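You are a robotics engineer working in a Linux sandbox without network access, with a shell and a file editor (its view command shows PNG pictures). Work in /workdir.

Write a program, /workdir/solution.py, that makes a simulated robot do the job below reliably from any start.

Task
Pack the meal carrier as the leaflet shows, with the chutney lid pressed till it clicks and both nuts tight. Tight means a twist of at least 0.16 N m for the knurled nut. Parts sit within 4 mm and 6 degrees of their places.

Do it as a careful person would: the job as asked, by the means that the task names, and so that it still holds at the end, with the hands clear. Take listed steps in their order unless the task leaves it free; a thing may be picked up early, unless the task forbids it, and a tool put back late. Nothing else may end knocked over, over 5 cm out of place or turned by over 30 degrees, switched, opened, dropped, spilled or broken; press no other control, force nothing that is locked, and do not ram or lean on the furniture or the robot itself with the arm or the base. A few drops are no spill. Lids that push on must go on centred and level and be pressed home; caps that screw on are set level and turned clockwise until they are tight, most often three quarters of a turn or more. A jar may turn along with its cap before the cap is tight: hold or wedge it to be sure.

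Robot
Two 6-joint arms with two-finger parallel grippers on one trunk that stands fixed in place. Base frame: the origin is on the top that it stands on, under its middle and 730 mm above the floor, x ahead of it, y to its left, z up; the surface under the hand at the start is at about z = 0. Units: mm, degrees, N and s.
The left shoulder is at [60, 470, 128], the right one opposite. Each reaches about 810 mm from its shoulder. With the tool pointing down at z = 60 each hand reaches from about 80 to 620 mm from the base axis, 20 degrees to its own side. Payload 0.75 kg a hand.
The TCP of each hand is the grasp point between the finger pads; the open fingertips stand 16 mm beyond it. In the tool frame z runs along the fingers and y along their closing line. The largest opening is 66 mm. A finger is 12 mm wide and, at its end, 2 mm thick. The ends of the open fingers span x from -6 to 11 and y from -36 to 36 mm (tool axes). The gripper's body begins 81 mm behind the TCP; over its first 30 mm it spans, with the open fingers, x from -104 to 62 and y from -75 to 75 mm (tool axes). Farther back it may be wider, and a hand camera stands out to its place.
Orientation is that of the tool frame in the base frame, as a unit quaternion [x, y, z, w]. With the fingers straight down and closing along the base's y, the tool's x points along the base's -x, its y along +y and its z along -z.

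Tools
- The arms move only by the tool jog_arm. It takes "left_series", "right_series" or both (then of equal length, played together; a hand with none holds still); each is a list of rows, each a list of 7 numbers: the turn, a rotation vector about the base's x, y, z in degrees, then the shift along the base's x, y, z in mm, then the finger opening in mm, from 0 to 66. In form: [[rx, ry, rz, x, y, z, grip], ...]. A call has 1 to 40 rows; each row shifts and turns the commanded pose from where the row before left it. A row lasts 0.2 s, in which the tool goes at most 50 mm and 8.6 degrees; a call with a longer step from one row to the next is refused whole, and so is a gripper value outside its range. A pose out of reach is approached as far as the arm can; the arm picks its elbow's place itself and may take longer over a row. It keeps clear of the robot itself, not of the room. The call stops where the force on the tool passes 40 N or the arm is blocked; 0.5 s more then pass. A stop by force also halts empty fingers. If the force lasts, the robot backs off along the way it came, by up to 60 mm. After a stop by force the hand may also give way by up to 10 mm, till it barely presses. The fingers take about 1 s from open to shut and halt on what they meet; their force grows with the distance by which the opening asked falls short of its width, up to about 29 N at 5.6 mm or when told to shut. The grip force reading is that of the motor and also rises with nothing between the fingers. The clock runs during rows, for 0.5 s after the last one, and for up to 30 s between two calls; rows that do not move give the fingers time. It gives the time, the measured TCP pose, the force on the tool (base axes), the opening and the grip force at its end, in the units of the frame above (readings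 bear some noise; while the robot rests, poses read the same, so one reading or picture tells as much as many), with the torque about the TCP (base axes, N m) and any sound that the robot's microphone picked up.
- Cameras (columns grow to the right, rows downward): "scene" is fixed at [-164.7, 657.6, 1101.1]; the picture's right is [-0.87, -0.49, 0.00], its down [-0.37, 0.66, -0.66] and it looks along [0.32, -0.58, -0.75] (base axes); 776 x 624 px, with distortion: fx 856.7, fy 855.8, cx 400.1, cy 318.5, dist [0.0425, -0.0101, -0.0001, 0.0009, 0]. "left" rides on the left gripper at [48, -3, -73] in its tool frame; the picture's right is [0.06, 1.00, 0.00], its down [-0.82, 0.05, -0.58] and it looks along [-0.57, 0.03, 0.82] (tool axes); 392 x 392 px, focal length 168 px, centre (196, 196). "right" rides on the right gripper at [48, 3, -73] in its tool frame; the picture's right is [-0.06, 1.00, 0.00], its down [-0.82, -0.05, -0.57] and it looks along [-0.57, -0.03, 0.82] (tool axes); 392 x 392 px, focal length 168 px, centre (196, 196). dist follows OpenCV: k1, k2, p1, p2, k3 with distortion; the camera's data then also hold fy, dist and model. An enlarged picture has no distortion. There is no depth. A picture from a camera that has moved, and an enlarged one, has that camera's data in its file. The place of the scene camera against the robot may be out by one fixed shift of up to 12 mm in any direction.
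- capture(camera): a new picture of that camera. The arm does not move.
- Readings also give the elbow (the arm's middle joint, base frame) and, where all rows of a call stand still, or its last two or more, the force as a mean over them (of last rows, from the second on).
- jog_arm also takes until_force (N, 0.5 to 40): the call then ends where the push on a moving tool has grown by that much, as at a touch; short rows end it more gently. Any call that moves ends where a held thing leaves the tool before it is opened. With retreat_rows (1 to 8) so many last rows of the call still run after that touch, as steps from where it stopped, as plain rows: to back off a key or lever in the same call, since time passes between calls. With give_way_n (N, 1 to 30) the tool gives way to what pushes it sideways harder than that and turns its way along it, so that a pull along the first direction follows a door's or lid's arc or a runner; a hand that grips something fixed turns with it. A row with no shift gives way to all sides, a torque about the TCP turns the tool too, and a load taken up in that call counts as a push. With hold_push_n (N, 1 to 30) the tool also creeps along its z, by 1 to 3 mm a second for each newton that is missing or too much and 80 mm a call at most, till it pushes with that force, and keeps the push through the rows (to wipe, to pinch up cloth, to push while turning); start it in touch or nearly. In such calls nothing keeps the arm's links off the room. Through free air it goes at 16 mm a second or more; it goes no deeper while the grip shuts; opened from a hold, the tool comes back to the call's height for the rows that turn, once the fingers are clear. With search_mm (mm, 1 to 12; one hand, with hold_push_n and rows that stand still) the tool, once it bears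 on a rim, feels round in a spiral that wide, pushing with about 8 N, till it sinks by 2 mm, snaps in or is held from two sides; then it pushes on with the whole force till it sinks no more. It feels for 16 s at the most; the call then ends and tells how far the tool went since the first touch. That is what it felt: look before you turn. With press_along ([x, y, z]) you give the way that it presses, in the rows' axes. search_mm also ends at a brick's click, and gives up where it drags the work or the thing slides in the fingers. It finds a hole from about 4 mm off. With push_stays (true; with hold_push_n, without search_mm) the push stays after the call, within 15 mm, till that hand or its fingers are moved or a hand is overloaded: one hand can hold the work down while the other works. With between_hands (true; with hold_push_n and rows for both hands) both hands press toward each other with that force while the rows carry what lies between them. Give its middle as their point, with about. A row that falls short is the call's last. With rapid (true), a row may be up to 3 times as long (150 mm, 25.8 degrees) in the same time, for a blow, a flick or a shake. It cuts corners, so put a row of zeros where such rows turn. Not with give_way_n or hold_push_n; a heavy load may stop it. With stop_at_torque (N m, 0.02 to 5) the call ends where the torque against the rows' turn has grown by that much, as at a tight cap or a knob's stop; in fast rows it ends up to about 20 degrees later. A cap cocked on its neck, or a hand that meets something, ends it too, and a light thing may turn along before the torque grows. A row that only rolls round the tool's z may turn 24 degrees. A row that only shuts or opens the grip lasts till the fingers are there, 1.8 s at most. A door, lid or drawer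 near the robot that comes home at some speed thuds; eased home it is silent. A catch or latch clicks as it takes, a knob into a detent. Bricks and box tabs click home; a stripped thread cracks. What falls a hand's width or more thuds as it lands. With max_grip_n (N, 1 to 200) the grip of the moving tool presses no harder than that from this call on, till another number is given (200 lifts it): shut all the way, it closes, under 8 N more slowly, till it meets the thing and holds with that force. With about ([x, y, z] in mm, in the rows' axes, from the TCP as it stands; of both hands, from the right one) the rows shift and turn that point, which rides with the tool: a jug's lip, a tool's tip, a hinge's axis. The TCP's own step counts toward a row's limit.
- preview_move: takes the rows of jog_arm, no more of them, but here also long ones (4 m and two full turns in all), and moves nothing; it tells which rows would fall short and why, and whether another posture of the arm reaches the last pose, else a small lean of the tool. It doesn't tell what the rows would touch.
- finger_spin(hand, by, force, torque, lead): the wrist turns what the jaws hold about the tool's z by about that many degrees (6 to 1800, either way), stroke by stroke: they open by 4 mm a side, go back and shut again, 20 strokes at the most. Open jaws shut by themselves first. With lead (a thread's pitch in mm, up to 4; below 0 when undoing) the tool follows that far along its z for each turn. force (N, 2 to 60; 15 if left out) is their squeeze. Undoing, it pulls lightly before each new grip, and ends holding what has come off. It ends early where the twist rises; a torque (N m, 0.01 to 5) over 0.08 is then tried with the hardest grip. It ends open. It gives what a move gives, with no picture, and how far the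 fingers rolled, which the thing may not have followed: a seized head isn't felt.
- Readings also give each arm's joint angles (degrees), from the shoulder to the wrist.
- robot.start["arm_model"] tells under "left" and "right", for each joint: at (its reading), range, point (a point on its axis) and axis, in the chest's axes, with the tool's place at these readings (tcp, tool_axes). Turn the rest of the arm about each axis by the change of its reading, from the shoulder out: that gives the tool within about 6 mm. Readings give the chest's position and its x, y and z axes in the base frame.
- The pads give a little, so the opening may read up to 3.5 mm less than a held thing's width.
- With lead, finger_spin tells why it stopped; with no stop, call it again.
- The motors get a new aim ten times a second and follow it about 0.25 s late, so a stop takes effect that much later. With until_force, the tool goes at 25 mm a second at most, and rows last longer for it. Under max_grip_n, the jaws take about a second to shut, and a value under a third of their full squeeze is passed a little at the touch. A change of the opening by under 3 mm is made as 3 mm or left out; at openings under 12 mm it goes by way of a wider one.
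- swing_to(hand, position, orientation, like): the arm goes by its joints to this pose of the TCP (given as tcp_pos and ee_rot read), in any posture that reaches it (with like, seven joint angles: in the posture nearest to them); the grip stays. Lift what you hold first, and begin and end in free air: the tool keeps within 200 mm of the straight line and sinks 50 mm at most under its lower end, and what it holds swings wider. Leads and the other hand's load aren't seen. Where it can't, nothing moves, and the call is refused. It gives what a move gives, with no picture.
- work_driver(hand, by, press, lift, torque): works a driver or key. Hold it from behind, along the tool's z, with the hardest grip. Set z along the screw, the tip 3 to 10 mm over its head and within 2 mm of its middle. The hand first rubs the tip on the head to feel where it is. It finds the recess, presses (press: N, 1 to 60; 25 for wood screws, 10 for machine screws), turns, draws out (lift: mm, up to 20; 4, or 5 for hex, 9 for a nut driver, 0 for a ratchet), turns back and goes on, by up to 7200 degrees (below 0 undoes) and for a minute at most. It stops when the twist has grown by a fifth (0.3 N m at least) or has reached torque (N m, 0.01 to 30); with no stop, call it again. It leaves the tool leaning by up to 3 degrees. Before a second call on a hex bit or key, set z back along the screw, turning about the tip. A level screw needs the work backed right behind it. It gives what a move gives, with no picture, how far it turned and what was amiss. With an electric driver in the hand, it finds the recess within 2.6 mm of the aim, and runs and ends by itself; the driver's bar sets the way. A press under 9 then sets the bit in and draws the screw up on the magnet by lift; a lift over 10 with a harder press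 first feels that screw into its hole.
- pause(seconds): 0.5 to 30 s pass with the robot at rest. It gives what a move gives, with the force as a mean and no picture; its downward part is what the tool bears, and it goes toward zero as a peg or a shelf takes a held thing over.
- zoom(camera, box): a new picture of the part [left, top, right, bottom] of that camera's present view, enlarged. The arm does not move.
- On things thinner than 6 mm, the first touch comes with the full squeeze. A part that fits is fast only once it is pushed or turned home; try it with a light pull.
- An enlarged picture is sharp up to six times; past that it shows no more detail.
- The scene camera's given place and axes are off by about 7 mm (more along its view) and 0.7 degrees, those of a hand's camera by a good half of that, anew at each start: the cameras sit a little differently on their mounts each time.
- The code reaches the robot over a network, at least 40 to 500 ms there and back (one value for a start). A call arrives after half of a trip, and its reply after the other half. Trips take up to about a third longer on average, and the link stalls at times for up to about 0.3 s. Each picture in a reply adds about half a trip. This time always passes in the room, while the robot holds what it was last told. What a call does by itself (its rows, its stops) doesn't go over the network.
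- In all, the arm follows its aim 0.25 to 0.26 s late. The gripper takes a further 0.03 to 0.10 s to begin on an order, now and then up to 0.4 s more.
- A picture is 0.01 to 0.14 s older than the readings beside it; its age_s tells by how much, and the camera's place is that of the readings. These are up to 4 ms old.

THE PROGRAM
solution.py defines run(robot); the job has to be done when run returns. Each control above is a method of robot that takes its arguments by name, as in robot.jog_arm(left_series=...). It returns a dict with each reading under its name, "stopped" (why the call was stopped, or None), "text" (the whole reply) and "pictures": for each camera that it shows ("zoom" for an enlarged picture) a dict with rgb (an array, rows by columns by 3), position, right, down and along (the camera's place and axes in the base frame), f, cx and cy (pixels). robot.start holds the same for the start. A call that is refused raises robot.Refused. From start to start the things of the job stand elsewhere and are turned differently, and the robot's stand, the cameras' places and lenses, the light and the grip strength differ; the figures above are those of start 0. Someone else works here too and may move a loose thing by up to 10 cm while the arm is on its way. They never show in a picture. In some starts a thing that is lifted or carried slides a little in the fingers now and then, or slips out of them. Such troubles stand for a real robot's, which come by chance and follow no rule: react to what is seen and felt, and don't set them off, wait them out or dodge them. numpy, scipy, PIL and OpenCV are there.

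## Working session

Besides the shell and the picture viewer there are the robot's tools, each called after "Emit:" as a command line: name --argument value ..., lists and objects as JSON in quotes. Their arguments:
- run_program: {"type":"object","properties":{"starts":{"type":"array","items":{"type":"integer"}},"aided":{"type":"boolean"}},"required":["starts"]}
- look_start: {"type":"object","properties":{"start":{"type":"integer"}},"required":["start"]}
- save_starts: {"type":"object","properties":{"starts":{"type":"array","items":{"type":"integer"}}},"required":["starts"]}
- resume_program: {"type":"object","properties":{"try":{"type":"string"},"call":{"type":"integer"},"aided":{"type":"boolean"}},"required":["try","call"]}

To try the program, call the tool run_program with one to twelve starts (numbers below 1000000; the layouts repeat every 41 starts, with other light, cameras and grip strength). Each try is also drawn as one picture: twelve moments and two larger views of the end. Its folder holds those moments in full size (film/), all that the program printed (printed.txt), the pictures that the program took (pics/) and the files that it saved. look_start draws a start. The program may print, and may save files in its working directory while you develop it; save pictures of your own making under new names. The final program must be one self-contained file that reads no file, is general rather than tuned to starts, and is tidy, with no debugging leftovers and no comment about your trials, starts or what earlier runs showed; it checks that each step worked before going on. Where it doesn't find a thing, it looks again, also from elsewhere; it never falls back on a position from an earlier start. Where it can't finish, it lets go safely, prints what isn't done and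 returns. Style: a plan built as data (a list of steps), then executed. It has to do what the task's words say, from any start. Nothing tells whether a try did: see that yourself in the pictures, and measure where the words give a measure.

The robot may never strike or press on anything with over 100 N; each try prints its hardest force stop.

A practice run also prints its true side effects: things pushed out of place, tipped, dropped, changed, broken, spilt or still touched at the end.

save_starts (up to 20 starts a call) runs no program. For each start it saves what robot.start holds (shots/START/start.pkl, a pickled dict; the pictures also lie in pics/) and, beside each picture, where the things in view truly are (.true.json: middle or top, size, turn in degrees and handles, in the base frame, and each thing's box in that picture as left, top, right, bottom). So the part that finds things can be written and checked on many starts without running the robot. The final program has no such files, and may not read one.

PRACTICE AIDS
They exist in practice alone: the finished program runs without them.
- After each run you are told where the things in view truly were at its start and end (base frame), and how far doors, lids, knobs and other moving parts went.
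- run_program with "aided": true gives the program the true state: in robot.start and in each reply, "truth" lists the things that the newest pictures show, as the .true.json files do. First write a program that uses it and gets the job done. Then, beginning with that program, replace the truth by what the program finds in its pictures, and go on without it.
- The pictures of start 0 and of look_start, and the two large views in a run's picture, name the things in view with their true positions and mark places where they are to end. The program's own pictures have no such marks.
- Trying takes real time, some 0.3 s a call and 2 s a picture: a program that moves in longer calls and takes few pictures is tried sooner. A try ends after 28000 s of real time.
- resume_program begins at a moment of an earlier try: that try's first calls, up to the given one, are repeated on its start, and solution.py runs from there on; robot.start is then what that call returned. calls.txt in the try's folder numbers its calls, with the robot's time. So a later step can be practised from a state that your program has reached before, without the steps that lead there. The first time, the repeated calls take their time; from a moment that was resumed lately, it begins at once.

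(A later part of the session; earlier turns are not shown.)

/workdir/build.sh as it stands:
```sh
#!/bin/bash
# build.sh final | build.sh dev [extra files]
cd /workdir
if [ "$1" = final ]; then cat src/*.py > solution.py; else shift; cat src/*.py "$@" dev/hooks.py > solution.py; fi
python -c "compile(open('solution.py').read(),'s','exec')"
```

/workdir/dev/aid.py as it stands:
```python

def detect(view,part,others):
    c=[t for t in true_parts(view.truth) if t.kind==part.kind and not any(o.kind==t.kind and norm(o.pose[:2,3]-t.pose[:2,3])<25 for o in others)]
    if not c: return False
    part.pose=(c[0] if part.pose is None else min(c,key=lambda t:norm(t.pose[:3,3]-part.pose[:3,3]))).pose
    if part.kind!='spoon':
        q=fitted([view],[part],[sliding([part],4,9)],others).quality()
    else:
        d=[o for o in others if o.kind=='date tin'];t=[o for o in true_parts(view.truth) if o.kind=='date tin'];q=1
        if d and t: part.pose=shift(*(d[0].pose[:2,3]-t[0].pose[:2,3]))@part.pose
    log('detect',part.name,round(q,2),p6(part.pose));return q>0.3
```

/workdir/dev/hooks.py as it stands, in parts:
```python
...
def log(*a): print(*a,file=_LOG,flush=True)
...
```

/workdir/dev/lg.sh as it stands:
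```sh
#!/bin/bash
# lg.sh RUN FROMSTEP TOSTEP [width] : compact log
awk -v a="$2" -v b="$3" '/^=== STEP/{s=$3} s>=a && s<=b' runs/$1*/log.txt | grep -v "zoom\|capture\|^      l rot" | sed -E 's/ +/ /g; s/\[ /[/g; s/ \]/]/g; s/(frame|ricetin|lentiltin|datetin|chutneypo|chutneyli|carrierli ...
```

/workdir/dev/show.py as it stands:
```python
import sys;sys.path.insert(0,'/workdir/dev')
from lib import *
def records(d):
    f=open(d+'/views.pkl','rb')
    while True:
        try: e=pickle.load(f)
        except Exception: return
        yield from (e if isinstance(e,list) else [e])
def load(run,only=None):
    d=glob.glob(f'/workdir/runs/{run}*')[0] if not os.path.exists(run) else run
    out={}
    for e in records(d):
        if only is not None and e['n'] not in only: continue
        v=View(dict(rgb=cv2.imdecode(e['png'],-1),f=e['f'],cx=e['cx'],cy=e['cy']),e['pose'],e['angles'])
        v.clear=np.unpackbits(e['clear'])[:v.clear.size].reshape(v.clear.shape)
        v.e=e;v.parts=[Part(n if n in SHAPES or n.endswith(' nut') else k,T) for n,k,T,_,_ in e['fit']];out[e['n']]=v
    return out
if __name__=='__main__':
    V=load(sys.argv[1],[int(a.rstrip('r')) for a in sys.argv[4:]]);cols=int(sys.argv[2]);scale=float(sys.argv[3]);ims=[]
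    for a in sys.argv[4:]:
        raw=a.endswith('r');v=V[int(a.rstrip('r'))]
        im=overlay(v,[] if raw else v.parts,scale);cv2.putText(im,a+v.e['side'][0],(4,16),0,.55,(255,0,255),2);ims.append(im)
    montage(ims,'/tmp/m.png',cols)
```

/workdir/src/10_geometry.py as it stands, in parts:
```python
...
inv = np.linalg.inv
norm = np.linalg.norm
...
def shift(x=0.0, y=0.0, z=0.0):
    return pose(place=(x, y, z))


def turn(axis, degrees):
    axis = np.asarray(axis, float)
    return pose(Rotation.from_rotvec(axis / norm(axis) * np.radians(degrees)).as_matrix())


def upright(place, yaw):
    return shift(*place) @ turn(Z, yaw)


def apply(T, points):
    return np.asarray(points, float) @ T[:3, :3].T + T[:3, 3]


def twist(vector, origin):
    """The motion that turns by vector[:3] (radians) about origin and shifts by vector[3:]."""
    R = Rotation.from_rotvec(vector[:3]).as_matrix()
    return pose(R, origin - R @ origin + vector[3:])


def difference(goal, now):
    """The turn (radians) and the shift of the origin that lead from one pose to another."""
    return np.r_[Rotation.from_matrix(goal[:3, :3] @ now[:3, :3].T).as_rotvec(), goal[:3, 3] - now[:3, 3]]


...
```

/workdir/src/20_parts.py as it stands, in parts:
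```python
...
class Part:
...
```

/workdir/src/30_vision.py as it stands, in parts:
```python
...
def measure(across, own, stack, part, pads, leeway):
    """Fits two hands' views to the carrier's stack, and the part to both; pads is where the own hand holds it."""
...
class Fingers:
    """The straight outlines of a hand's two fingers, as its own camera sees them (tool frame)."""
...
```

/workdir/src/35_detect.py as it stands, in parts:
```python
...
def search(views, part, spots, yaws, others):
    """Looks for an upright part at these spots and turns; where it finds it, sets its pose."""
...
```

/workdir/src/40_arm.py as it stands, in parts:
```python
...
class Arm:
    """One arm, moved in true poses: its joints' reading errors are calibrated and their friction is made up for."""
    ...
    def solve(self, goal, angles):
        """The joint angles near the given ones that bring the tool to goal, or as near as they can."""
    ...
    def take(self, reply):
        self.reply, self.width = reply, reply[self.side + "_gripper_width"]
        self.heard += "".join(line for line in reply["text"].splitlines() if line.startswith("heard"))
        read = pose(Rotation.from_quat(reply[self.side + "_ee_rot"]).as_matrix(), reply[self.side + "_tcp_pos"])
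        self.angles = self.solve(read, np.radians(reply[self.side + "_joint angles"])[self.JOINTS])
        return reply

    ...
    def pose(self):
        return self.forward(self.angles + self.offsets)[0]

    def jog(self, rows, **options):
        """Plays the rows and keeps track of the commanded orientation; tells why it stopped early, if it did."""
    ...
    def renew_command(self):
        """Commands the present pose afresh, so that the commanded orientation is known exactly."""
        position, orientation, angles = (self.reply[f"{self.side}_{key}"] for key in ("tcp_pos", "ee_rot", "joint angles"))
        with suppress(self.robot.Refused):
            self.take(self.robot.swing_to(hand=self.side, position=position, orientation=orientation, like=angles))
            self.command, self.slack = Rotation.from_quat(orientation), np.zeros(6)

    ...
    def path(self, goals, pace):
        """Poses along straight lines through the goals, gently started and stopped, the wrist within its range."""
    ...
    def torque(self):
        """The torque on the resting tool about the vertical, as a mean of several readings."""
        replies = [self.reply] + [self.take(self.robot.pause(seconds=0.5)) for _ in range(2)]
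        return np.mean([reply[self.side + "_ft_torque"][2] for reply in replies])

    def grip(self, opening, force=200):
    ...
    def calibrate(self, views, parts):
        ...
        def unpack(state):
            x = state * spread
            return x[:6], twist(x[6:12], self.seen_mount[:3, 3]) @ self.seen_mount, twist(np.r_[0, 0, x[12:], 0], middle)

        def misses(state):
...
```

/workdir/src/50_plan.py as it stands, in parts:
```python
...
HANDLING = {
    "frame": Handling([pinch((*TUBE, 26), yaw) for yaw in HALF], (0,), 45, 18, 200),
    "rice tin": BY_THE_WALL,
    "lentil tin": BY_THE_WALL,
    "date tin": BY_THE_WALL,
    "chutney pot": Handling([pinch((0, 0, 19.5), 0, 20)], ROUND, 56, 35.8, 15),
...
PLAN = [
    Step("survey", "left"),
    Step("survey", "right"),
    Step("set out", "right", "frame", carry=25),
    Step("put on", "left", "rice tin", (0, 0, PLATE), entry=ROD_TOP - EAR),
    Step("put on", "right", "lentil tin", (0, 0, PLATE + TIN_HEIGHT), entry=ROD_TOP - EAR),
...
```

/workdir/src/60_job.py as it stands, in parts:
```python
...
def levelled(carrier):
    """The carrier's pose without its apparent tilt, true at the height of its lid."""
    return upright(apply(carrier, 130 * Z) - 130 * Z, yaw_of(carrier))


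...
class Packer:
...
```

```bash
cd /workdir && python - <<'E'
def sub(f,a,b):
    s=open(f).read();assert s.count(a)==1,(f,a);open(f,'w').write(s.replace(a,b))
f='src/40_arm.py'
sub(f,'''        replies = [self.reply] + [self.take(self.robot.pause(seconds=0.5)) for _ in range(2)]
        return np.mean([reply[self.side + "_ft_torque"][2] for reply in replies])
''','''        readings = [self.reply[self.side + "_ft_torque"][2]]
        for _ in range(2):
            self.jog([np.zeros(6)] * 2)
            readings.append(self.reply[self.side + "_ft_torque"][2])
        return np.mean(readings)
''')
sub(f,'''        position, orientation, angles = (self.reply[f"{self.side}_{key}"] for key in ("tcp_pos", "ee_rot", "joint angles"))
''','''        place, turned, angles = (self.reply[f"{self.side}_{key}"] for key in ("tcp_pos", "ee_rot", "joint angles"))
''')
sub(f,'position=position, orientation=orientation','position=place, orientation=turned')
sub(f,'Rotation.from_quat(orientation)','Rotation.from_quat(turned)')
sub(f,'''            return x[:6], twist(x[6:12], self.seen_mount[:3, 3]) @ self.seen_mount, twist(np.r_[0, 0, x[12:], 0], middle)
''','''            mount = twist(x[6:12], self.seen_mount[:3, 3]) @ self.seen_mount
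            return x[:6], mount, twist(np.r_[0, 0, x[12:], 0], middle)
''')
E
cat > dev/mock.py <<'E'
# smoke test of the control flow: ideal kinematics, no pictures
import sys,pickle,os,glob,json
os.makedirs('/tmp/mock',exist_ok=True);os.chdir('/tmp/mock')
G={}
for f in sorted(glob.glob('/workdir/src/*.py')): exec(compile(open(f).read(),f,'exec'),G)
globals().update(G)
START=pickle.load(open('/workdir/shots/0/start.pkl','rb'))
FAULTS=set(sys.argv[1:])
W={n:upright(p,y) for n,p,y in [('rice tin',(240,235,4),-90),('date tin',(390,236,4),-90),('chutney pot',(311,100,4),0),('chutney lid',(211,100,4),0),('spoon',(416,96,4),-90),('lentil tin',(238,-357,4),-90),('carrier lid',(372,-356,4),-90),('handle',(466,-341,4),-90),('first nut',(241,-222,4),0),('second nut',(341,-222,4),0),('frame',(356,-66,0),-83)]}
SEAT={s.part:s.seat for s in PLAN[::-1] if s.action=='put on'}
class Robot:
    class Refused(Exception): pass
    def __init__(s):
        s.start=START;s.r=dict(START,stopped=None,text='');s.t=0;s.held={};s.n=0;s.tq=0
        s.T={h:pose(Rotation.from_quat(START[h+'_ee_rot']).as_matrix(),START[h+'_tcp_pos']) for h in('left','right')}
    def out(s,h,stop=None,text=''):
        a=ARMS[h];q=np.degrees(a.solve(s.T[h],a.angles));s.n+=1
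        s.r=dict(s.r,stopped=stop,text=text,clock=s.t,pictures={});s.r.update({h+'_tcp_pos':s.T[h][:3,3].round(1).tolist(),h+'_ee_rot':Rotation.from_matrix(s.T[h][:3,:3]).as_quat().tolist(),h+'_joint angles':np.insert(q,2,0).tolist(),h+'_ft_torque':[0,0,s.tq]});return s.r
    def swing_to(s,hand,position,orientation,like): json.dumps([position,orientation,like]);return s.out(hand)
    def jog_arm(s,left_series=None,right_series=None,**o):
        json.dumps([left_series,right_series,o]);h='left' if left_series else 'right';rows=left_series or right_series;assert 1<=len(rows)<=40
        for r in rows:
            assert norm(r[3:6])<=50 and norm(r[:3])<=24 and 0<=r[6]<=66,r;s.t+=.2
            if r[6]==0 and h not in s.held:
                c=[n for n in W if min(norm((W[n]@turn(Z,d)@g)[:3,3]-s.T[h][:3,3]) for g in HANDLING[Part(n).kind].grips for d in HANDLING[Part(n).kind].turns)<6]
                if c: s.held[h]=c[0],inv(s.T[h])@W[c[0]]
            if r[6]>0 and h in s.held:
                n,_=s.held.pop(h);s.tq=0
                if n in SEAT and W[n][2,3]>W['frame'][2,3]+SEAT[n][2]-5 and 'nut' not in n or 'nut' in n and W[n][2,3]>155.5 and n not in THREAD: W[n][2,3]=SEAT[n][2];THREAD.add(n)
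            s.r[h+'_gripper_width']=HANDLING[Part(s.held[h][0]).kind].width if h in s.held else r[6]
            s.T[h]=twist(np.r_[np.radians(r[:3]),r[3:6]],s.T[h][:3,3])@s.T[h]
            if h in s.held:
                n,H=s.held[h]
                if 'nut' in n and n in THREAD:
                    W[n][2,3]+=r[2]/360;s.tq=max(0,(152.3-W[n][2,3])*3.6)
                    if s.tq>o.get('stop_at_torque',9): return s.out(h,'torque')
                else: W[n]=s.T[h]@H
                if n in FAULTS and W[n][2,3]>22: FAULTS.discard(n);s.held.pop(h);W[n][2,3]=4*(n!='frame');s.r[h+'_gripper_width']=0;return s.out(h,'left the tool')
        return s.out(h,None,'heard: snap' if 'hold_push_n' in o else '')
THREAD=set();ARMS={}
_i=Arm.__init__
def init(s,r,side): _i(s,r,side);ARMS[side]=s
Arm.__init__=init
class V:
    def __init__(s,a): s.pose=a.pose@a.mount;s.eye=s.pose[:3,3];s.base=s.pose
class F:
    def __init__(s,*a): pass
    def refine(s): return s
    def quality(s,*a,**k): return .8
Arm.look=lambda s,*a:V(s);Arm.calibrate=lambda *a:None;Fingers.mask=lambda *a:None
def _detect(views,part,others,sign): part.pose=W[part.name].copy();return True
def _measure(a,b,stack,part,pads,leeway):
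    for v in(a,b): v.pose=inv(levelled(W['frame'])@shift(z=-W['frame'][2,3]))@v.base
    part.pose=inv(W['frame']@shift(z=-W['frame'][2,3]))@W[part.name] if pads is None else part.pose
    if 'stuck' in FAULTS and part.name=='lentil tin': part.pose=shift(z=30)@part.pose
    return F()
robot=Robot();pk=Packer(robot)
G.update(Fit=F,fitted=lambda *a:F(),detect=_detect,measure=_measure,Packer=lambda r:pk)
G['run'](robot);print('calls',robot.n,'time',round(robot.t))
for n in W: print(n,(inv(W['frame'])@W[n])[:3,3].round(1),end='; ')
E
python dev/mock.py; echo; python dev/mock.py frame "date tin" spoon; echo; python dev/mock.py stuck
```

```text
The meal carrier is packed.
calls 300 time 535
rice tin [-0.  -0.1  8. ]; date tin [-0. -0. 92.]; chutney pot [ 0.1  0.  96. ]; chutney lid [ -0.3  -1.4 118. ]; spoon [ -0. -72.   8.]; lentil tin [ 0. -0. 50.]; carrier lid [0.00e+00 1.00e-01 1.34e+02]; handle [ 1.0e-01 -0.0e+00  1.5e+02]; first nut [-72.   -0.  155.2]; second nut [ 72.    0.  155.2]; frame [-0.  0.  0.]; 
set out frame: the right arm was stopped (left the tool)
put on date tin: the left arm was stopped (left the tool)
put on spoon: the left arm was stopped (left the tool)
The meal carrier is packed.
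calls 325 time 561
rice tin [-0.1 -0.   8. ]; date tin [ 0.1  0.1 92. ]; chutney pot [ 0.  0. 96.]; chutney lid [ -0.6  -1.4 118. ]; spoon [  0. -72.   8.]; lentil tin [ 0.1  0.  50. ]; carrier lid [0.00e+00 1.00e-01 1.34e+02]; handle [-1.0e-01  0.0e+00  1.5e+02]; first nut [-7.200e+01 -1.000e-01  1.552e+02]; second nut [ 71.9  -0.  155.2]; frame [0. 0. 0.]; 
put on lentil tin: the lentil tin caught on something
put on lentil tin: the lentil tin caught on something
put on lentil tin: the lentil tin caught on something
put on lentil tin: the lentil tin caught on something
put on lentil tin: the lentil tin caught on something
put on lentil tin: the lentil tin could not be lined up
Not done: put on lentil tin; put on date tin; put on chutney pot; put on chutney lid; press chutney lid; put on carrier lid; put on handle; put on first nut; screw down first nut; put on second nut; screw down second nut; put on spoon
calls 219 time 836
rice tin [-0.  -0.1  8. ]; date tin [-165. -278.    7.]; chutney pot [ -86. -142.    7.]; chutney lid [  14. -142.    7.]; spoon [-191. -138.    7.]; lentil tin [-13.1 314.7 -14.5]; carrier lid [-147.  314.    7.]; handle [-241.  299.    7.]; first nut [-16. 180.   7.]; second nut [-116.  180.    7.]; frame [-0.  0.  0.]; 
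```

```bash
cd /workdir && cat > /tmp/reg.py <<'E'
import sys,time;sys.path.insert(0,'/workdir/dev')
from show import *
import re
run=sys.argv[1];L=open(f'/workdir/runs/{run}/log.txt').read().split('\n');P=[]
for i,l in enumerate(L):
    if l.startswith('watch') and 'truth' in L[i+1]:
        P.append(([int(re.search(r'#(\d+)',L[i-k]).group(1)) for k in(2,1)],l.split('[')[0][6:-1],'slip' in L[i+2],l,L[i+1]))
P=P[::4]
for ns,name,held,l,t in P:
    V=load('runs/'+run,ns);a,b=V[ns[0]],V[ns[1]];part=[p for p in a.parts if p.name==name][0];st=[p for p in a.parts if p is not part];old=part.pose
    mount=inv(b.e['tool'])@b.e['first'];part.pose=shift(1,-1,.5)@old
    f=measure(a,b,st,part,apply(b.pose@inv(mount),12*Z) if held else None,2);d=difference(part.pose,old)
    print(name,old[:3,3].round(1),'d',np.degrees(d[:3]).round(1),d[3:].round(1),'q %.2f %.2f'%(f.quality(part),f.quality(view=a)))
E
python /tmp/reg.py 015_start14; free -m; ./build.sh dev
```

```text
rice tin [ -1.3  -1.2 172.5] d [ 0.1 -0.  -0.2] [ 0.1 -0.4  0.2] q 0.72 0.81
rice tin [ -0.1  -1.3 126.8] d [ 0.4 -0.   0.2] [0.  0.2 0.2] q 0.69 0.81
lentil tin [ -1.    1.6 173. ] d [ 0.  -0.3 -0.9] [0.  0.2 0. ] q 0.80 0.82
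lentil tin [-0.2  2.2 53.9] d [0. 0. 0.] [-0.   0.1 -0. ] q 0.80 0.77
date tin [  0.7  -0.7 144. ] d [ 0.  -0.   0.1] [ 0.1 -0.4 -0.1] q 0.68 0.73
date tin [ 0.3 -0.3 88.7] d [ 0.  -0.1  0.2] [ 0.1 -0.  -0. ] q 0.75 0.76
chutney pot [  0.9  -0.9 110.5] d [-0.   0.1 -0. ] [ 0.  -0.1  0. ] q 0.87 0.76
chutney pot [  0.9  -1.  107.1] d [-0.  0. -0.] [ 0.  -0.1  0. ] q 0.86 0.76
chutney lid [ -1.2   2.9 172.7] d [-0.3 -0.  -0. ] [0.3 0.2 0.1] q 0.73 0.75
chutney lid [  0.5  -1.3 126.4] d [-2.9  0.4 -0. ] [ 0.1 -0.7 -0.7] q 0.69 0.76
chutney lid [  0.6   0.8 115.4] d [-0.  -0.1  0. ] [-0.1  0.1  0. ] q 0.75 0.71
carrier lid [  1.5  -0.9 174. ] d [ 0.1 -0.   0. ] [-0.  -0.   0.1] q 0.80 0.75
carrier lid [  1.   -0.7 174.4] d [ 0. -0.  0.] [-0.1 -0.   0. ] q 0.79 0.75
carrier lid [  1.3   0.2 130.7] d [0. 0. 0.] [0.1 0.  0. ] q 0.74 0.73
handle [  1.4   1.4 147.7] d [-0.1  0.1  0.1] [-0.   0.2 -0.1] q 0.84 0.74
first nut [-72.3  -0.4 173.7] d [ 0.1 -0.1  0. ] [0.  0.1 0.1] q 0.70 0.73
first nut [-71.9   2.  156.8] d [-0.2 -0.  -0.1] [-0.  -0.1  0. ] q 0.82 0.72
first nut [-71.8   1.3 152.6] d [0.2 0.2 0. ] [0.  0.1 0. ] q 0.75 0.74
second nut [ 71.3  -0.4 173.7] d [ 0.   0.1 -0. ] [ 0.  -0.  -0.1] q 0.77 0.75
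second nut [ 72.5   1.8 158.5] d [ 0.   0.1 -0.1] [-0.2  0.1 -0. ] q 0.84 0.73
second nut [ 72.    1.8 152.5] d [ 0.1  0.1 -0. ] [-0.   0.2  0. ] q 0.86 0.73
second nut [ 72.3   1.3 152.4] d [0.1 0.1 0. ] [-0.3 -0.7  0.3] q 0.76 0.75
spoon [  1.7 -75.7  48.9] d [ 0.1 -0.2 -0.2] [0.1 0.1 0.8] q 0.57 0.78
spoon [ 10.1 -72.4  16.5] d [ 1.   0.7 -0.1] [-1.5  0.4  1.1] q 0.56 0.77
               total        used        free      shared  buff/cache   available
Mem:            3984         379        3428          13         404        3604
Swap:              0           0           0
```

Emit:
run_program --starts '[1,2,4,5,7,8,10,11,12]' --aided true

```text
start 1: the program ran to its end; ended at 1118 s after 696 calls; force stops 0; side effects: none; picture: runs/017_start1/film.png
truly, at the start (base frame, mm): meal carrier frame middle [352.0, -36.0, 84.0], turned -86.0 degrees; rice meal tin middle [235.0, 251.0, 25.0], turned -90.0 degrees; lentil meal tin middle [237.0, -367.0, 25.0], turned -95.0 degrees; date meal tin middle [385.0, 250.0, 25.0], turned -90.0 degrees; chutney pot middle [304.0, 115.0, 17.0], turned -90.0 degrees; meal carrier lid middle [370.0, -380.0, 12.0], turned -95.0 degrees; carrying handle middle [465.0, -373.0, 28.0], turned -95.0 degrees; carrier spoon middle [409.0, 110.0, 67.0], turned -90.0 degrees; chutney lid middle [204.0, 116.0, 12.0], turned -90.0 degrees; knurled nut middle [253.0, -233.0, 12.0], turned -95.0 degrees; knurled nut middle [353.0, -242.0, 12.0], turned -95.0 degrees; meal tin tray middle [310.0, 215.0, 17.0], turned -90.0 degrees; carrier parts tray middle [333.0, -341.0, 6.0], turned -95.0 degrees; meal carrier leaflet middle [626.0, -80.0, 133.0], turned -89.0 degrees
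truly, at the end (base frame, mm): meal carrier frame middle [219.0, -32.0, 84.0], turned -178.0 degrees; rice meal tin middle [219.0, -44.0, 26.0], turned 2.0 degrees; lentil meal tin middle [220.0, -45.0, 68.0], turned -178.0 degrees; date meal tin middle [219.0, -46.0, 110.0], turned 2.0 degrees; meal carrier lid middle [219.0, -46.0, 139.0], turned 2.0 degrees; carrying handle middle [219.0, -46.0, 171.0], turned -177.0 degrees; carrier spoon middle [218.0, 27.0, 68.0], turned -180.0 degrees; knurled nut middle [291.0, -42.0, 160.0], turned 146.0 degrees; knurled nut middle [147.0, -48.0, 160.0], turned -115.0 degrees; meal tin tray middle [310.0, 215.0, 17.0], turned -90.0 degrees; carrier parts tray middle [333.0, -341.0, 6.0], turned -95.0 degrees
put on lentil tin: the right arm was stopped (stopped in row 6 (right hand): the held thing left the tool; the commanded pose is now the measured one)
The meal carrier is packed.
calls 696 pics 226 cpu 161

start 2: the program ran to its end; ended at 1505 s after 866 calls; force stops 0; side effects: none; picture: runs/017_start2/film.png
truly, at the start (base frame, mm): meal carrier frame middle [339.0, -50.0, 84.0], turned -98.0 degrees; rice meal tin middle [248.0, 254.0, 25.0], turned -91.0 degrees; lentil meal tin middle [246.0, -359.0, 25.0], turned -92.0 degrees; date meal tin middle [398.0, 253.0, 25.0], turned -91.0 degrees; chutney pot middle [317.0, 118.0, 17.0], turned -91.0 degrees; meal carrier lid middle [380.0, -365.0, 12.0], turned -92.0 degrees; carrying handle middle [475.0, -353.0, 28.0], turned -92.0 degrees; carrier spoon middle [422.0, 112.0, 67.0], turned -91.0 degrees; chutney lid middle [217.0, 119.0, 12.0], turned -91.0 degrees; knurled nut middle [255.0, -225.0, 12.0], turned -92.0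 degrees; knurled nut middle [355.0, -228.0, 12.0], turned -92.0 degrees; meal tin tray middle [323.0, 218.0, 17.0], turned -91.0 degrees; carrier parts tray middle [342.0, -328.0, 6.0], turned -92.0 degrees; meal carrier leaflet middle [623.0, -23.0, 133.0], turned -89.0 degrees
truly, at the end (base frame, mm): meal carrier frame middle [226.0, -31.0, 84.0], turned -179.0 degrees; rice meal tin middle [225.0, -44.0, 26.0], turned 0.0 degrees; lentil meal tin middle [227.0, -44.0, 68.0], turned -180.0 degrees; date meal tin middle [225.0, -45.0, 110.0], turned 1.0 degrees; meal carrier lid middle [226.0, -46.0, 139.0], turned 1.0 degrees; carrying handle middle [226.0, -44.0, 170.0], turned -180.0 degrees; carrier spoon middle [224.0, 27.0, 68.0], turned -178.0 degrees; knurled nut middle [298.0, -44.0, 160.0], turned -169.0 degrees; knurled nut middle [154.0, -45.0, 160.0], turned -111.0 degrees; meal tin tray middle [323.0, 218.0, 17.0], turned -91.0 degrees; carrier parts tray middle [342.0, -328.0, 6.0], turned -92.0 degrees
put on chutney lid: the chutney lid could not be lined up
put on chutney lid: the chutney lid could not be lined up
put on carrier lid: the carrier lid caught on something
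put on carrier lid: the carrier lid could not be lined up
put on carrier lid: the right arm was stopped (stopped in row 8 (right hand): the held thing left the tool; the commanded pose is now the measured one)
The meal carrier is packed.
calls 866 pics 290 cpu 195

start 4: the program ran to its end; ended at 1135 s after 694 calls; force stops 0; side effects: none; picture: runs/017_start4/film.png
truly, at the start (base frame, mm): meal carrier frame middle [363.0, -64.0, 84.0], turned -66.0 degrees; rice meal tin middle [256.0, 250.0, 25.0], turned -95.0 degrees; lentil meal tin middle [229.0, -375.0, 25.0], turned -92.0 degrees; date meal tin middle [406.0, 238.0, 25.0], turned -95.0 degrees; chutney pot middle [315.0, 110.0, 17.0], turned -95.0 degrees; meal carrier lid middle [363.0, -378.0, 12.0], turned -92.0 degrees; carrying handle middle [458.0, -366.0, 28.0], turned -92.0 degrees; carrier spoon middle [419.0, 96.0, 67.0], turned -95.0 degrees; chutney lid middle [215.0, 118.0, 12.0], turned -95.0 degrees; knurled nut middle [237.0, -240.0, 12.0], turned -92.0 degrees; knurled nut middle [337.0, -242.0, 12.0], turned -92.0 degrees; meal tin tray middle [328.0, 209.0, 17.0], turned -95.0 degrees; carrier parts tray middle [324.0, -342.0, 6.0], turned -92.0 degrees
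truly, at the end (base frame, mm): meal carrier frame middle [229.0, -40.0, 84.0], turned -180.0 degrees; rice meal tin middle [229.0, -52.0, 26.0], turned 1.0 degrees; lentil meal tin middle [230.0, -54.0, 68.0], turned -180.0 degrees; date meal tin middle [229.0, -54.0, 110.0], turned 1.0 degrees; meal carrier lid middle [228.0, -55.0, 139.0], turned 0.0 degrees; carrying handle middle [229.0, -54.0, 171.0], turned -180.0 degrees; carrier spoon middle [228.0, 18.0, 68.0], turned -179.0 degrees; knurled nut middle [301.0, -53.0, 160.0], turned 160.0 degrees; knurled nut middle [157.0, -54.0, 160.0], turned -112.0 degrees; meal tin tray middle [328.0, 209.0, 17.0], turned -95.0 degrees; carrier parts tray middle [324.0, -342.0, 6.0], turned -92.0 degrees
The meal carrier is packed.
calls 694 pics 229 cpu 166

start 5: the program ran to its end; ended at 1104 s after 654 calls; force stops 0; side effects: none; picture: runs/017_start5/film.png
truly, at the start (base frame, mm): meal carrier frame middle [344.0, -87.0, 84.0], turned -90.0 degrees; rice meal tin middle [246.0, 243.0, 25.0], turned -90.0 degrees; lentil meal tin middle [236.0, -365.0, 25.0], turned -91.0 degrees; date meal tin middle [396.0, 242.0, 25.0], turned -90.0 degrees; chutney pot middle [316.0, 107.0, 17.0], turned -90.0 degrees; meal carrier lid middle [370.0, -368.0, 12.0], turned -91.0 degrees; carrying handle middle [464.0, -354.0, 28.0], turned -91.0 degrees; carrier spoon middle [421.0, 102.0, 67.0], turned -90.0 degrees; chutney lid middle [216.0, 108.0, 12.0], turned -90.0 degrees; knurled nut middle [242.0, -231.0, 12.0], turned -91.0 degrees; knurled nut middle [342.0, -232.0, 12.0], turned -91.0 degrees; carrier parts tray middle [331.0, -332.0, 6.0], turned -91.0 degrees; meal tin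 tray middle [321.0, 207.0, 17.0], turned -90.0 degrees; meal carrier leaflet middle [608.0, -67.0, 133.0], turned -91.0 degrees
truly, at the end (base frame, mm): meal carrier frame middle [227.0, -42.0, 84.0], turned -179.0 degrees; rice meal tin middle [227.0, -54.0, 26.0], turned 1.0 degrees; lentil meal tin middle [227.0, -55.0, 68.0], turned -179.0 degrees; date meal tin middle [227.0, -56.0, 110.0], turned 1.0 degrees; meal carrier lid middle [227.0, -57.0, 139.0], turned 1.0 degrees; carrying handle middle [228.0, -56.0, 171.0], turned -178.0 degrees; carrier spoon middle [226.0, 17.0, 68.0], turned 180.0 degrees; knurled nut middle [299.0, -54.0, 160.0], turned -140.0 degrees; knurled nut middle [155.0, -57.0, 160.0], turned -151.0 degrees; meal tin tray middle [321.0, 207.0, 17.0], turned -90.0 degrees; carrier parts tray middle [331.0, -332.0, 6.0], turned -91.0 degrees; meal carrier leaflet middle [608.0, -67.0, 133.0], turned -91.0 degrees
The meal carrier is packed.
calls 654 pics 217 cpu 145

start 7: the program ran to its end; ended at 1341 s after 772 calls; force stops 0; side effects: none; picture: runs/017_start7/film.png
truly, at the start (base frame, mm): meal carrier frame middle [356.0, -71.0, 84.0], turned -99.0 degrees; rice meal tin middle [229.0, 242.0, 25.0], turned -81.0 degrees; lentil meal tin middle [240.0, -373.0, 25.0], turned -90.0 degrees; date meal tin middle [378.0, 266.0, 25.0], turned -81.0 degrees; chutney pot middle [319.0, 120.0, 17.0], turned -81.0 degrees; meal carrier lid middle [374.0, -374.0, 12.0], turned -90.0 degrees; carrying handle middle [468.0, -359.0, 28.0], turned -90.0 degrees; carrier spoon middle [424.0, 131.0, 67.0], turned -81.0 degrees; chutney lid middle [221.0, 104.0, 12.0], turned -81.0 degrees; knurled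 nut middle [245.0, -238.0, 12.0], turned -90.0 degrees; knurled nut middle [345.0, -238.0, 12.0], turned -90.0 degrees; carrier parts tray middle [334.0, -338.0, 6.0], turned -90.0 degrees; meal tin tray middle [309.0, 219.0, 17.0], turned -81.0 degrees; meal carrier leaflet middle [618.0, -81.0, 133.0], turned -88.0 degrees
truly, at the end (base frame, mm): meal carrier frame middle [234.0, -33.0, 84.0], turned -180.0 degrees; rice meal tin middle [233.0, -46.0, 26.0], turned 0.0 degrees; lentil meal tin middle [234.0, -46.0, 68.0], turned -180.0 degrees; date meal tin middle [233.0, -45.0, 110.0], turned 0.0 degrees; meal carrier lid middle [232.0, -47.0, 139.0], turned 0.0 degrees; carrying handle middle [234.0, -47.0, 171.0], turned -179.0 degrees; carrier spoon middle [233.0, 28.0, 68.0], turned 179.0 degrees; knurled nut middle [306.0, -46.0, 160.0], turned -131.0 degrees; knurled nut middle [162.0, -47.0, 160.0], turned -110.0 degrees; meal tin tray middle [309.0, 219.0, 17.0], turned -81.0 degrees; carrier parts tray middle [334.0, -338.0, 6.0], turned -90.0 degrees; meal carrier leaflet middle [618.0, -81.0, 133.0], turned -88.0 degrees
put on chutney lid: the chutney lid could not be lined up
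put on chutney lid: the chutney lid could not be lined up
The meal carrier is packed.
calls 772 pics 249 cpu 173

start 8: the program ran to its end; ended at 1319 s after 845 calls; force stops 0; side effects: none; picture: runs/017_start8/film.png
truly, at the start (base frame, mm): meal carrier frame middle [348.0, -49.0, 84.0], turned -94.0 degrees; rice meal tin middle [250.0, 243.0, 25.0], turned -90.0 degrees; lentil meal tin middle [244.0, -374.0, 25.0], turned -91.0 degrees; date meal tin middle [400.0, 242.0, 25.0], turned -90.0 degrees; chutney pot middle [319.0, 108.0, 17.0], turned -90.0 degrees; meal carrier lid middle [378.0, -376.0, 12.0], turned -91.0 degrees; carrying handle middle [472.0, -362.0, 28.0], turned -91.0 degrees; carrier spoon middle [424.0, 102.0, 67.0], turned -90.0 degrees; chutney lid middle [219.0, 108.0, 12.0], turned -90.0 degrees; knurled nut middle [250.0, -239.0, 12.0], turned -91.0 degrees; knurled nut middle [350.0, -241.0, 12.0], turned -91.0 degrees; meal tin tray middle [324.0, 208.0, 17.0], turned -90.0 degrees; carrier parts tray middle [339.0, -340.0, 6.0], turned -91.0 degrees; meal carrier leaflet middle [626.0, -84.0, 133.0], turned -91.0 degrees
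truly, at the end (base frame, mm): meal carrier frame middle [232.0, -38.0, 84.0], turned 177.0 degrees; rice meal tin middle [231.0, -51.0, 26.0], turned -3.0 degrees; lentil meal tin middle [231.0, -52.0, 68.0], turned 177.0 degrees; date meal tin middle [230.0, -52.0, 110.0], turned -3.0 degrees; meal carrier lid middle [230.0, -52.0, 139.0], turned -3.0 degrees; carrying handle middle [232.0, -52.0, 171.0], turned 177.0 degrees; carrier spoon middle [234.0, 20.0, 68.0], turned 177.0 degrees; knurled nut middle [303.0, -55.0, 160.0], turned -142.0 degrees; knurled nut middle [159.0, -48.0, 160.0], turned -112.0 degrees; meal tin tray middle [326.0, 206.0, 17.0], turned -90.0 degrees; carrier parts tray middle [339.0, -340.0, 6.0], turned -91.0 degrees
put on chutney pot: the chutney pot could not be lined up
put on chutney pot: the chutney pot could not be lined up
put on chutney lid: the chutney lid could not be lined up
The meal carrier is packed.
calls 845 pics 265 cpu 179

start 10: the program ran to its end; ended at 1250 s after 654 calls; force stops 0; side effects: none; picture: runs/017_start10/film.png
truly, at the start (base frame, mm): meal carrier frame middle [338.0, -52.0, 84.0], turned -105.0 degrees; rice meal tin middle [265.0, 255.0, 25.0], turned -90.0 degrees; lentil meal tin middle [232.0, -375.0, 25.0], turned -91.0 degrees; date meal tin middle [415.0, 255.0, 25.0], turned -90.0 degrees; chutney pot middle [335.0, 120.0, 17.0], turned -90.0 degrees; meal carrier lid middle [366.0, -376.0, 12.0], turned -91.0 degrees; carrying handle middle [460.0, -363.0, 28.0], turned -91.0 degrees; carrier spoon middle [440.0, 115.0, 67.0], turned -90.0 degrees; chutney lid middle [235.0, 120.0, 12.0], turned -90.0 degrees; knurled nut middle [238.0, -240.0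, 12.0], turned -91.0 degrees; knurled nut middle [338.0, -241.0, 12.0], turned -91.0 degrees; carrier parts tray middle [327.0, -341.0, 6.0], turned -91.0 degrees; meal tin tray middle [340.0, 220.0, 17.0], turned -90.0 degrees; meal carrier leaflet middle [623.0, -89.0, 133.0], turned -91.0 degrees
truly, at the end (base frame, mm): meal carrier frame middle [217.0, -27.0, 84.0], turned -179.0 degrees; rice meal tin middle [217.0, -41.0, 26.0], turned 1.0 degrees; lentil meal tin middle [217.0, -40.0, 68.0], turned -179.0 degrees; date meal tin middle [218.0, -42.0, 110.0], turned 1.0 degrees; meal carrier lid middle [216.0, -41.0, 139.0], turned 1.0 degrees; carrying handle middle [217.0, -41.0, 171.0], turned -179.0 degrees; carrier spoon middle [215.0, 32.0, 68.0], turned -178.0 degrees; knurled nut middle [146.0, -42.0, 160.0], turned -142.0 degrees; knurled nut middle [290.0, -39.0, 160.0], turned -111.0 degrees; meal tin tray middle [340.0, 220.0, 17.0], turned -90.0 degrees; carrier parts tray middle [327.0, -341.0, 6.0], turned -91.0 degrees
put on lentil tin: the right arm was stopped (stopped in row 5 (right hand): the held thing left the tool; the commanded pose is now the measured one)
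The meal carrier is packed.
calls 654 pics 214 cpu 153

start 11: the program ran to its end; ended at 1025 s after 587 calls; force stops 0; side effects: none; picture: runs/017_start11/film.png
truly, at the start (base frame, mm): meal carrier frame middle [344.0, -65.0, 84.0], turned -97.0 degrees; rice meal tin middle [260.0, 234.0, 25.0], turned -90.0 degrees; lentil meal tin middle [247.0, -374.0, 25.0], turned -88.0 degrees; date meal tin middle [410.0, 235.0, 25.0], turned -90.0 degrees; chutney pot middle [330.0, 100.0, 17.0], turned -90.0 degrees; meal carrier lid middle [381.0, -370.0, 12.0], turned -88.0 degrees; carrying handle middle [475.0, -352.0, 28.0], turned -88.0 degrees; carrier spoon middle [435.0, 95.0, 67.0], turned -90.0 degrees; chutney lid middle [230.0, 99.0, 12.0], turned -90.0 degrees; knurled nut middle [247.0, -239.0, 12.0], turned -88.0 degrees; knurled nut middle [347.0, -236.0, 12.0], turned -88.0 degrees; meal tin tray middle [335.0, 200.0, 17.0], turned -90.0 degrees; meal carrier leaflet middle [615.0, -90.0, 133.0], turned -89.0 degrees; carrier parts tray middle [340.0, -336.0, 6.0], turned -88.0 degrees
truly, at the end (base frame, mm): meal carrier frame middle [213.0, -25.0, 84.0], turned -179.0 degrees; rice meal tin middle [213.0, -38.0, 26.0], turned 1.0 degrees; lentil meal tin middle [213.0, -39.0, 68.0], turned -180.0 degrees; date meal tin middle [213.0, -40.0, 110.0], turned 1.0 degrees; chutney pot middle [213.0, -40.0, 106.0], turned -56.0 degrees; meal carrier lid middle [214.0, -39.0, 139.0], turned 1.0 degrees; carrying handle middle [438.0, -355.0, 13.0], turned -87.0 degrees; carrier spoon middle [435.0, 95.0, 67.0], turned -90.0 degrees; chutney lid middle [213.0, -40.0, 122.0], turned -115.0 degrees; knurled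 nut middle [247.0, -239.0, 12.0], turned -88.0 degrees; carrier parts tray middle [340.0, -336.0, 6.0], turned -88.0 degrees; meal tin tray middle [335.0, 200.0, 17.0], turned -90.0 degrees; meal carrier leaflet middle [615.0, -90.0, 133.0], turned -89.0 degrees
put on lentil tin: the right arm was stopped (stopped in row 6 (right hand): the held thing left the tool; the commanded pose is now the measured one)
put on handle: the right arm was stopped (stopped in row 6 (right hand): the held thing left the tool; the commanded pose is now the measured one)
put on handle: the handle could not be picked up
put on handle: the handle could not be picked up
put on handle: the handle could not be picked up
put on handle: the handle could not be picked up
put on handle: the handle could not be picked up
Not done: put on handle; put on first nut; screw down first nut; put on second nut; screw down second nut; put on spoon
calls 587 pics 222 cpu 209

start 12: the program ran to its end; ended at 1324 s after 713 calls; force stops 0; side effects: none; picture: runs/017_start12/film.png
truly, at the start (base frame, mm): meal carrier frame middle [380.0, -54.0, 84.0], turned -101.0 degrees; rice meal tin middle [243.0, 252.0, 25.0], turned -91.0 degrees; lentil meal tin middle [247.0, -358.0, 25.0], turned -95.0 degrees; date meal tin middle [393.0, 249.0, 25.0], turned -91.0 degrees; chutney pot middle [311.0, 116.0, 17.0], turned -91.0 degrees; meal carrier lid middle [381.0, -370.0, 12.0], turned -95.0 degrees; carrying handle middle [476.0, -364.0, 28.0], turned -95.0 degrees; carrier spoon middle [416.0, 109.0, 67.0], turned -91.0 degrees; chutney lid middle [211.0, 117.0, 12.0], turned -91.0 degrees; knurled nut middle [263.0, -224.0, 12.0], turned -95.0 degrees; knurled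 nut middle [363.0, -233.0, 12.0], turned -95.0 degrees; carrier parts tray middle [344.0, -332.0, 6.0], turned -95.0 degrees; meal carrier leaflet middle [626.0, -43.0, 133.0], turned -91.0 degrees
truly, at the end (base frame, mm): meal carrier frame middle [225.0, -33.0, 84.0], turned -179.0 degrees; rice meal tin middle [225.0, -45.0, 26.0], turned 1.0 degrees; lentil meal tin middle [225.0, -46.0, 68.0], turned -180.0 degrees; date meal tin middle [224.0, -47.0, 110.0], turned 0.0 degrees; meal carrier lid middle [225.0, -47.0, 139.0], turned 1.0 degrees; carrying handle middle [225.0, -47.0, 171.0], turned -178.0 degrees; carrier spoon middle [224.0, 26.0, 68.0], turned 180.0 degrees; knurled nut middle [297.0, -46.0, 160.0], turned 160.0 degrees; knurled nut middle [153.0, -47.0, 160.0], turned -115.0 degrees; meal tin tray middle [318.0, 215.0, 17.0], turned -91.0 degrees; carrier parts tray middle [344.0, -332.0, 6.0], turned -95.0 degrees
put on chutney lid: the chutney lid could not be lined up
The meal carrier is packed.
calls 713 pics 237 cpu 159
```

```bash
cd /workdir; cp solution.py /tmp/sol_017.py; dev/lg.sh 017_start11 10 10 170 | head -50; ls runs/017_start11
```

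```text
=== STEP 10 put on handle from call 294 cpu 93 wall 913 rss 263
 #295 t=537 r 20 [472.6, -351.3, 147.2] F [-1.8, -0.4, -1.7] w 65.8 0.1 
locate handle True r:ha.89/322 rot [0. 0. 0.] mm [0. 0.1 0.8] at [486.1 -354.5 4.8] tilt [0. 0.] yaw 91.6
 #297 t=540 r 7 [471.9, -351.7, 82.6] F [1.7, -0.1, -0.1] w 39.8 0.2 
 #298 t=541 r 5 [475.4, -351.3, 86.6] F [2.1, 0.9, 0] w 39.8 0.0 
reach 2 calls within 2 miss [0.1 -0.4 -0.1 -1.2] lean 1.1
locate handle True r:ha.89/340 rot [0. 0. -0.1] mm [0.3 -0.5 0.1] at [486.3 -354.9 4.9] tilt [0. 0.] yaw 91.5
 #300 t=544 r 8 [470.4, -352.7, 49.8] F [-0.7, 0.6, -0.8] w 39.8 0.1 
 #301 t=546 r 5 [475.7, -351.6, 49.7] F [3.6, 0.8, -0.2] w 39.8 0.1 
reach 2 calls within 1.2 miss [-0.1 -0.5 -0.5 0.9] lean 0.9
locate handle True r:ha.87/302 rot [0. 0. 0.] mm [0.1 -0. 0.2] at [486.4 -355. 5.] tilt [0. 0.] yaw 91.5
 #303 t=548 r 3 [474.9, -351.9, 49.4] F [3.6, 2.3, -0.8] w 39.8 0.0 
reach 1 calls within 1.2 miss [0.5 0.3 -0.2 1.4] lean 0.8
 #304 t=549 r 2 {'max_grip_n': 200} [474.1, -352.1, 49.5] F [1.2, 0.3, 0.3] w 12.8 32.7 [0.02, -0.08, 0]
 #305 t=551 r 8 [473.7, -351.8, 85.2] F [-2.8, -0.9, -1.9] w 12.8 32.9 
 #306 t=553 r 36 [476.5, -350.1, 174.7] F [0.5, 0.1, -2.5] w 0.0 25.6 STOP stopped in row 6 (right hand): the held thing left the tool; the commanded pose is now the meas
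TROUBLE Trouble('the right arm was stopped (stopped in row 6 (right hand): the held thing left the tool; the commanded pose is now the measured one)')
RECOVER
 #307 t=555 r 2 {'max_grip_n': 200} [476.4, -350.2, 175] F [0.1, 0.3, -0.4] w 21.1 0.1 [0, 0.07, 0]
 #308 t=557 r 9 [477.3, -350.1, 213.6] F [-1.3, -0.2, -0.7] w 21.1 0.1 
 #309 t=558 r 3 [477.2, -350.3, 226.1] F [-4.2, -0.2, -3.4] w 66.0 0.1 
detect handle 1 True 2.8s [459.5 -356. 4.] tilt [0. 0.] yaw -87.3 err [22. -1.] -0
detect handle 1 True 1.4s [516.2 -297.1 4.] tilt [0. 0.] yaw -88.5 err [78. 58.] -2
=== STEP 10 put on handle from call 311 cpu 98 wall 954 rss 263
 #312 t=566 r 9 [503.8, -293.2, 146.3] F [-0.6, 0.3, 0.4] w 66.0 0.1 
locate handle True r:ha.45/323 rot [0. 0. -0.] mm [0.2 1.7 -0.4] at [516.4 -295.4 3.6] tilt [0. 0.] yaw 91.5
 #314 t=568 r 7 [501.8, -295.3, 81.1] F [-0.2, -0.4, -1.3] w 40.0 0.1 
 #315 t=570 r 3 [503.8, -294.2, 83.8] F [-2.2, -1.1, -0.7] w 40.0 0.1 
reach 2 calls within 2 miss [0.1 1.7 0.9 0.6] lean 0.3
locate handle True r:ha.44/346 rot [0. 0. -0.7] mm [-2.3 0.4 0.4] at [514.1 -295. 4.] tilt [0. 0.] yaw 90.8
 #317 t=572 r 8 [500.7, -292.2, 49.2] F [-0.7, 0.6, -0.5] w 40.0 0.0 
 #318 t=574 r 4 [503.9, -292.6, 49.2] F [3.6, 1.6, -0.3] w 40.0 0.0 
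reach 2 calls within 1.2 miss [0.5 -0.7 -0.5 0.5] lean 0.8
locate handle True r:ha.50/303 rot [0. 0. 0.1] mm [0. 0.2 -0.6] at [514.1 -294.8 3.4] tilt [0. 0.] yaw 91.0
 #320 t=576 r 3 [501.5, -292.8, 49.6] F [-1.1, 0.3, -1.2] w 40.0 0.1 
 #321 t=577 r 3 [502.9, -292.3, 49.5] F [2.9, 0.3, 0.3] w 40.0 0.0 
reach 2 calls within 1.2 miss [-0.1 0.3 -0.6 -0.3] lean 0.5
 #322 t=578 r 2 {'max_grip_n': 200} [503, -292.6, 49.6] F [4.4, 1, -0.4] w 0.0 25.6 [0.04, 0.08, -0.01]
 #323 t=580 r 2 {'max_grip_n': 200} [503, -292.5, 49.8] F [1.9, 0.5, -0.4] w 40.0 0.1 [-0.05, -0.09, 0.02]
 #324 t=583 r 9 [503.9, -291.5, 97.7] F [1.4, 1.5, 0.6] w 40.0 0.0 
 #325 t=585 r 8 [507.2, -289.5, 228.5] F [-3.1, -1.6, -3] w 66.0 0.0 
detect handle 1 True 2.3s [456.8 -355.3 4.] tilt [0. 0.] yaw -87.3 err [19. -0.] -0
detect handle 1 True 1.3s [494.7 -313.8 4.] tilt [0. 0.] yaw -88.5 err [57. 41.] -2
 #328 t=591 r 8 [481.4, -310.8, 148.3] F [1.8, 0.2, 0.6] w 66.0 0.2 
locate handle True r:ha.46/323 rot [0. 0. 0.] mm [0.2 -1.6 0.4] at [494.9 -315.4 4.4] tilt [0. 0.] yaw 91.5
 #330 t=594 r 7 [480, -312.8, 83] F [0.1, 0.2, -2.5] w 40.0 0.1 
 #331 t=596 r 5 [484.2, -312.2, 86.5] F [1, 0.2, -0.2] w 40.0 0.0 
reach 2 calls within 2 miss [0.2 -0.3 -1. -1.5] lean 1.0
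locate handle True r:ha.46/337 rot [0. 0. 0.1] mm [-2.4 0.3 0.3] at [492.5 -315.1 4.7] tilt [0. 0.] yaw 91.6
 #333 t=599 r 8 [477.1, -312.1, 49] F [-1, -0.1, -1.5] w 40.0 0.0 
calls.txt
film
film.png
log.txt
pics
printed.txt
solution.py
states.pkl
views.pkl
```

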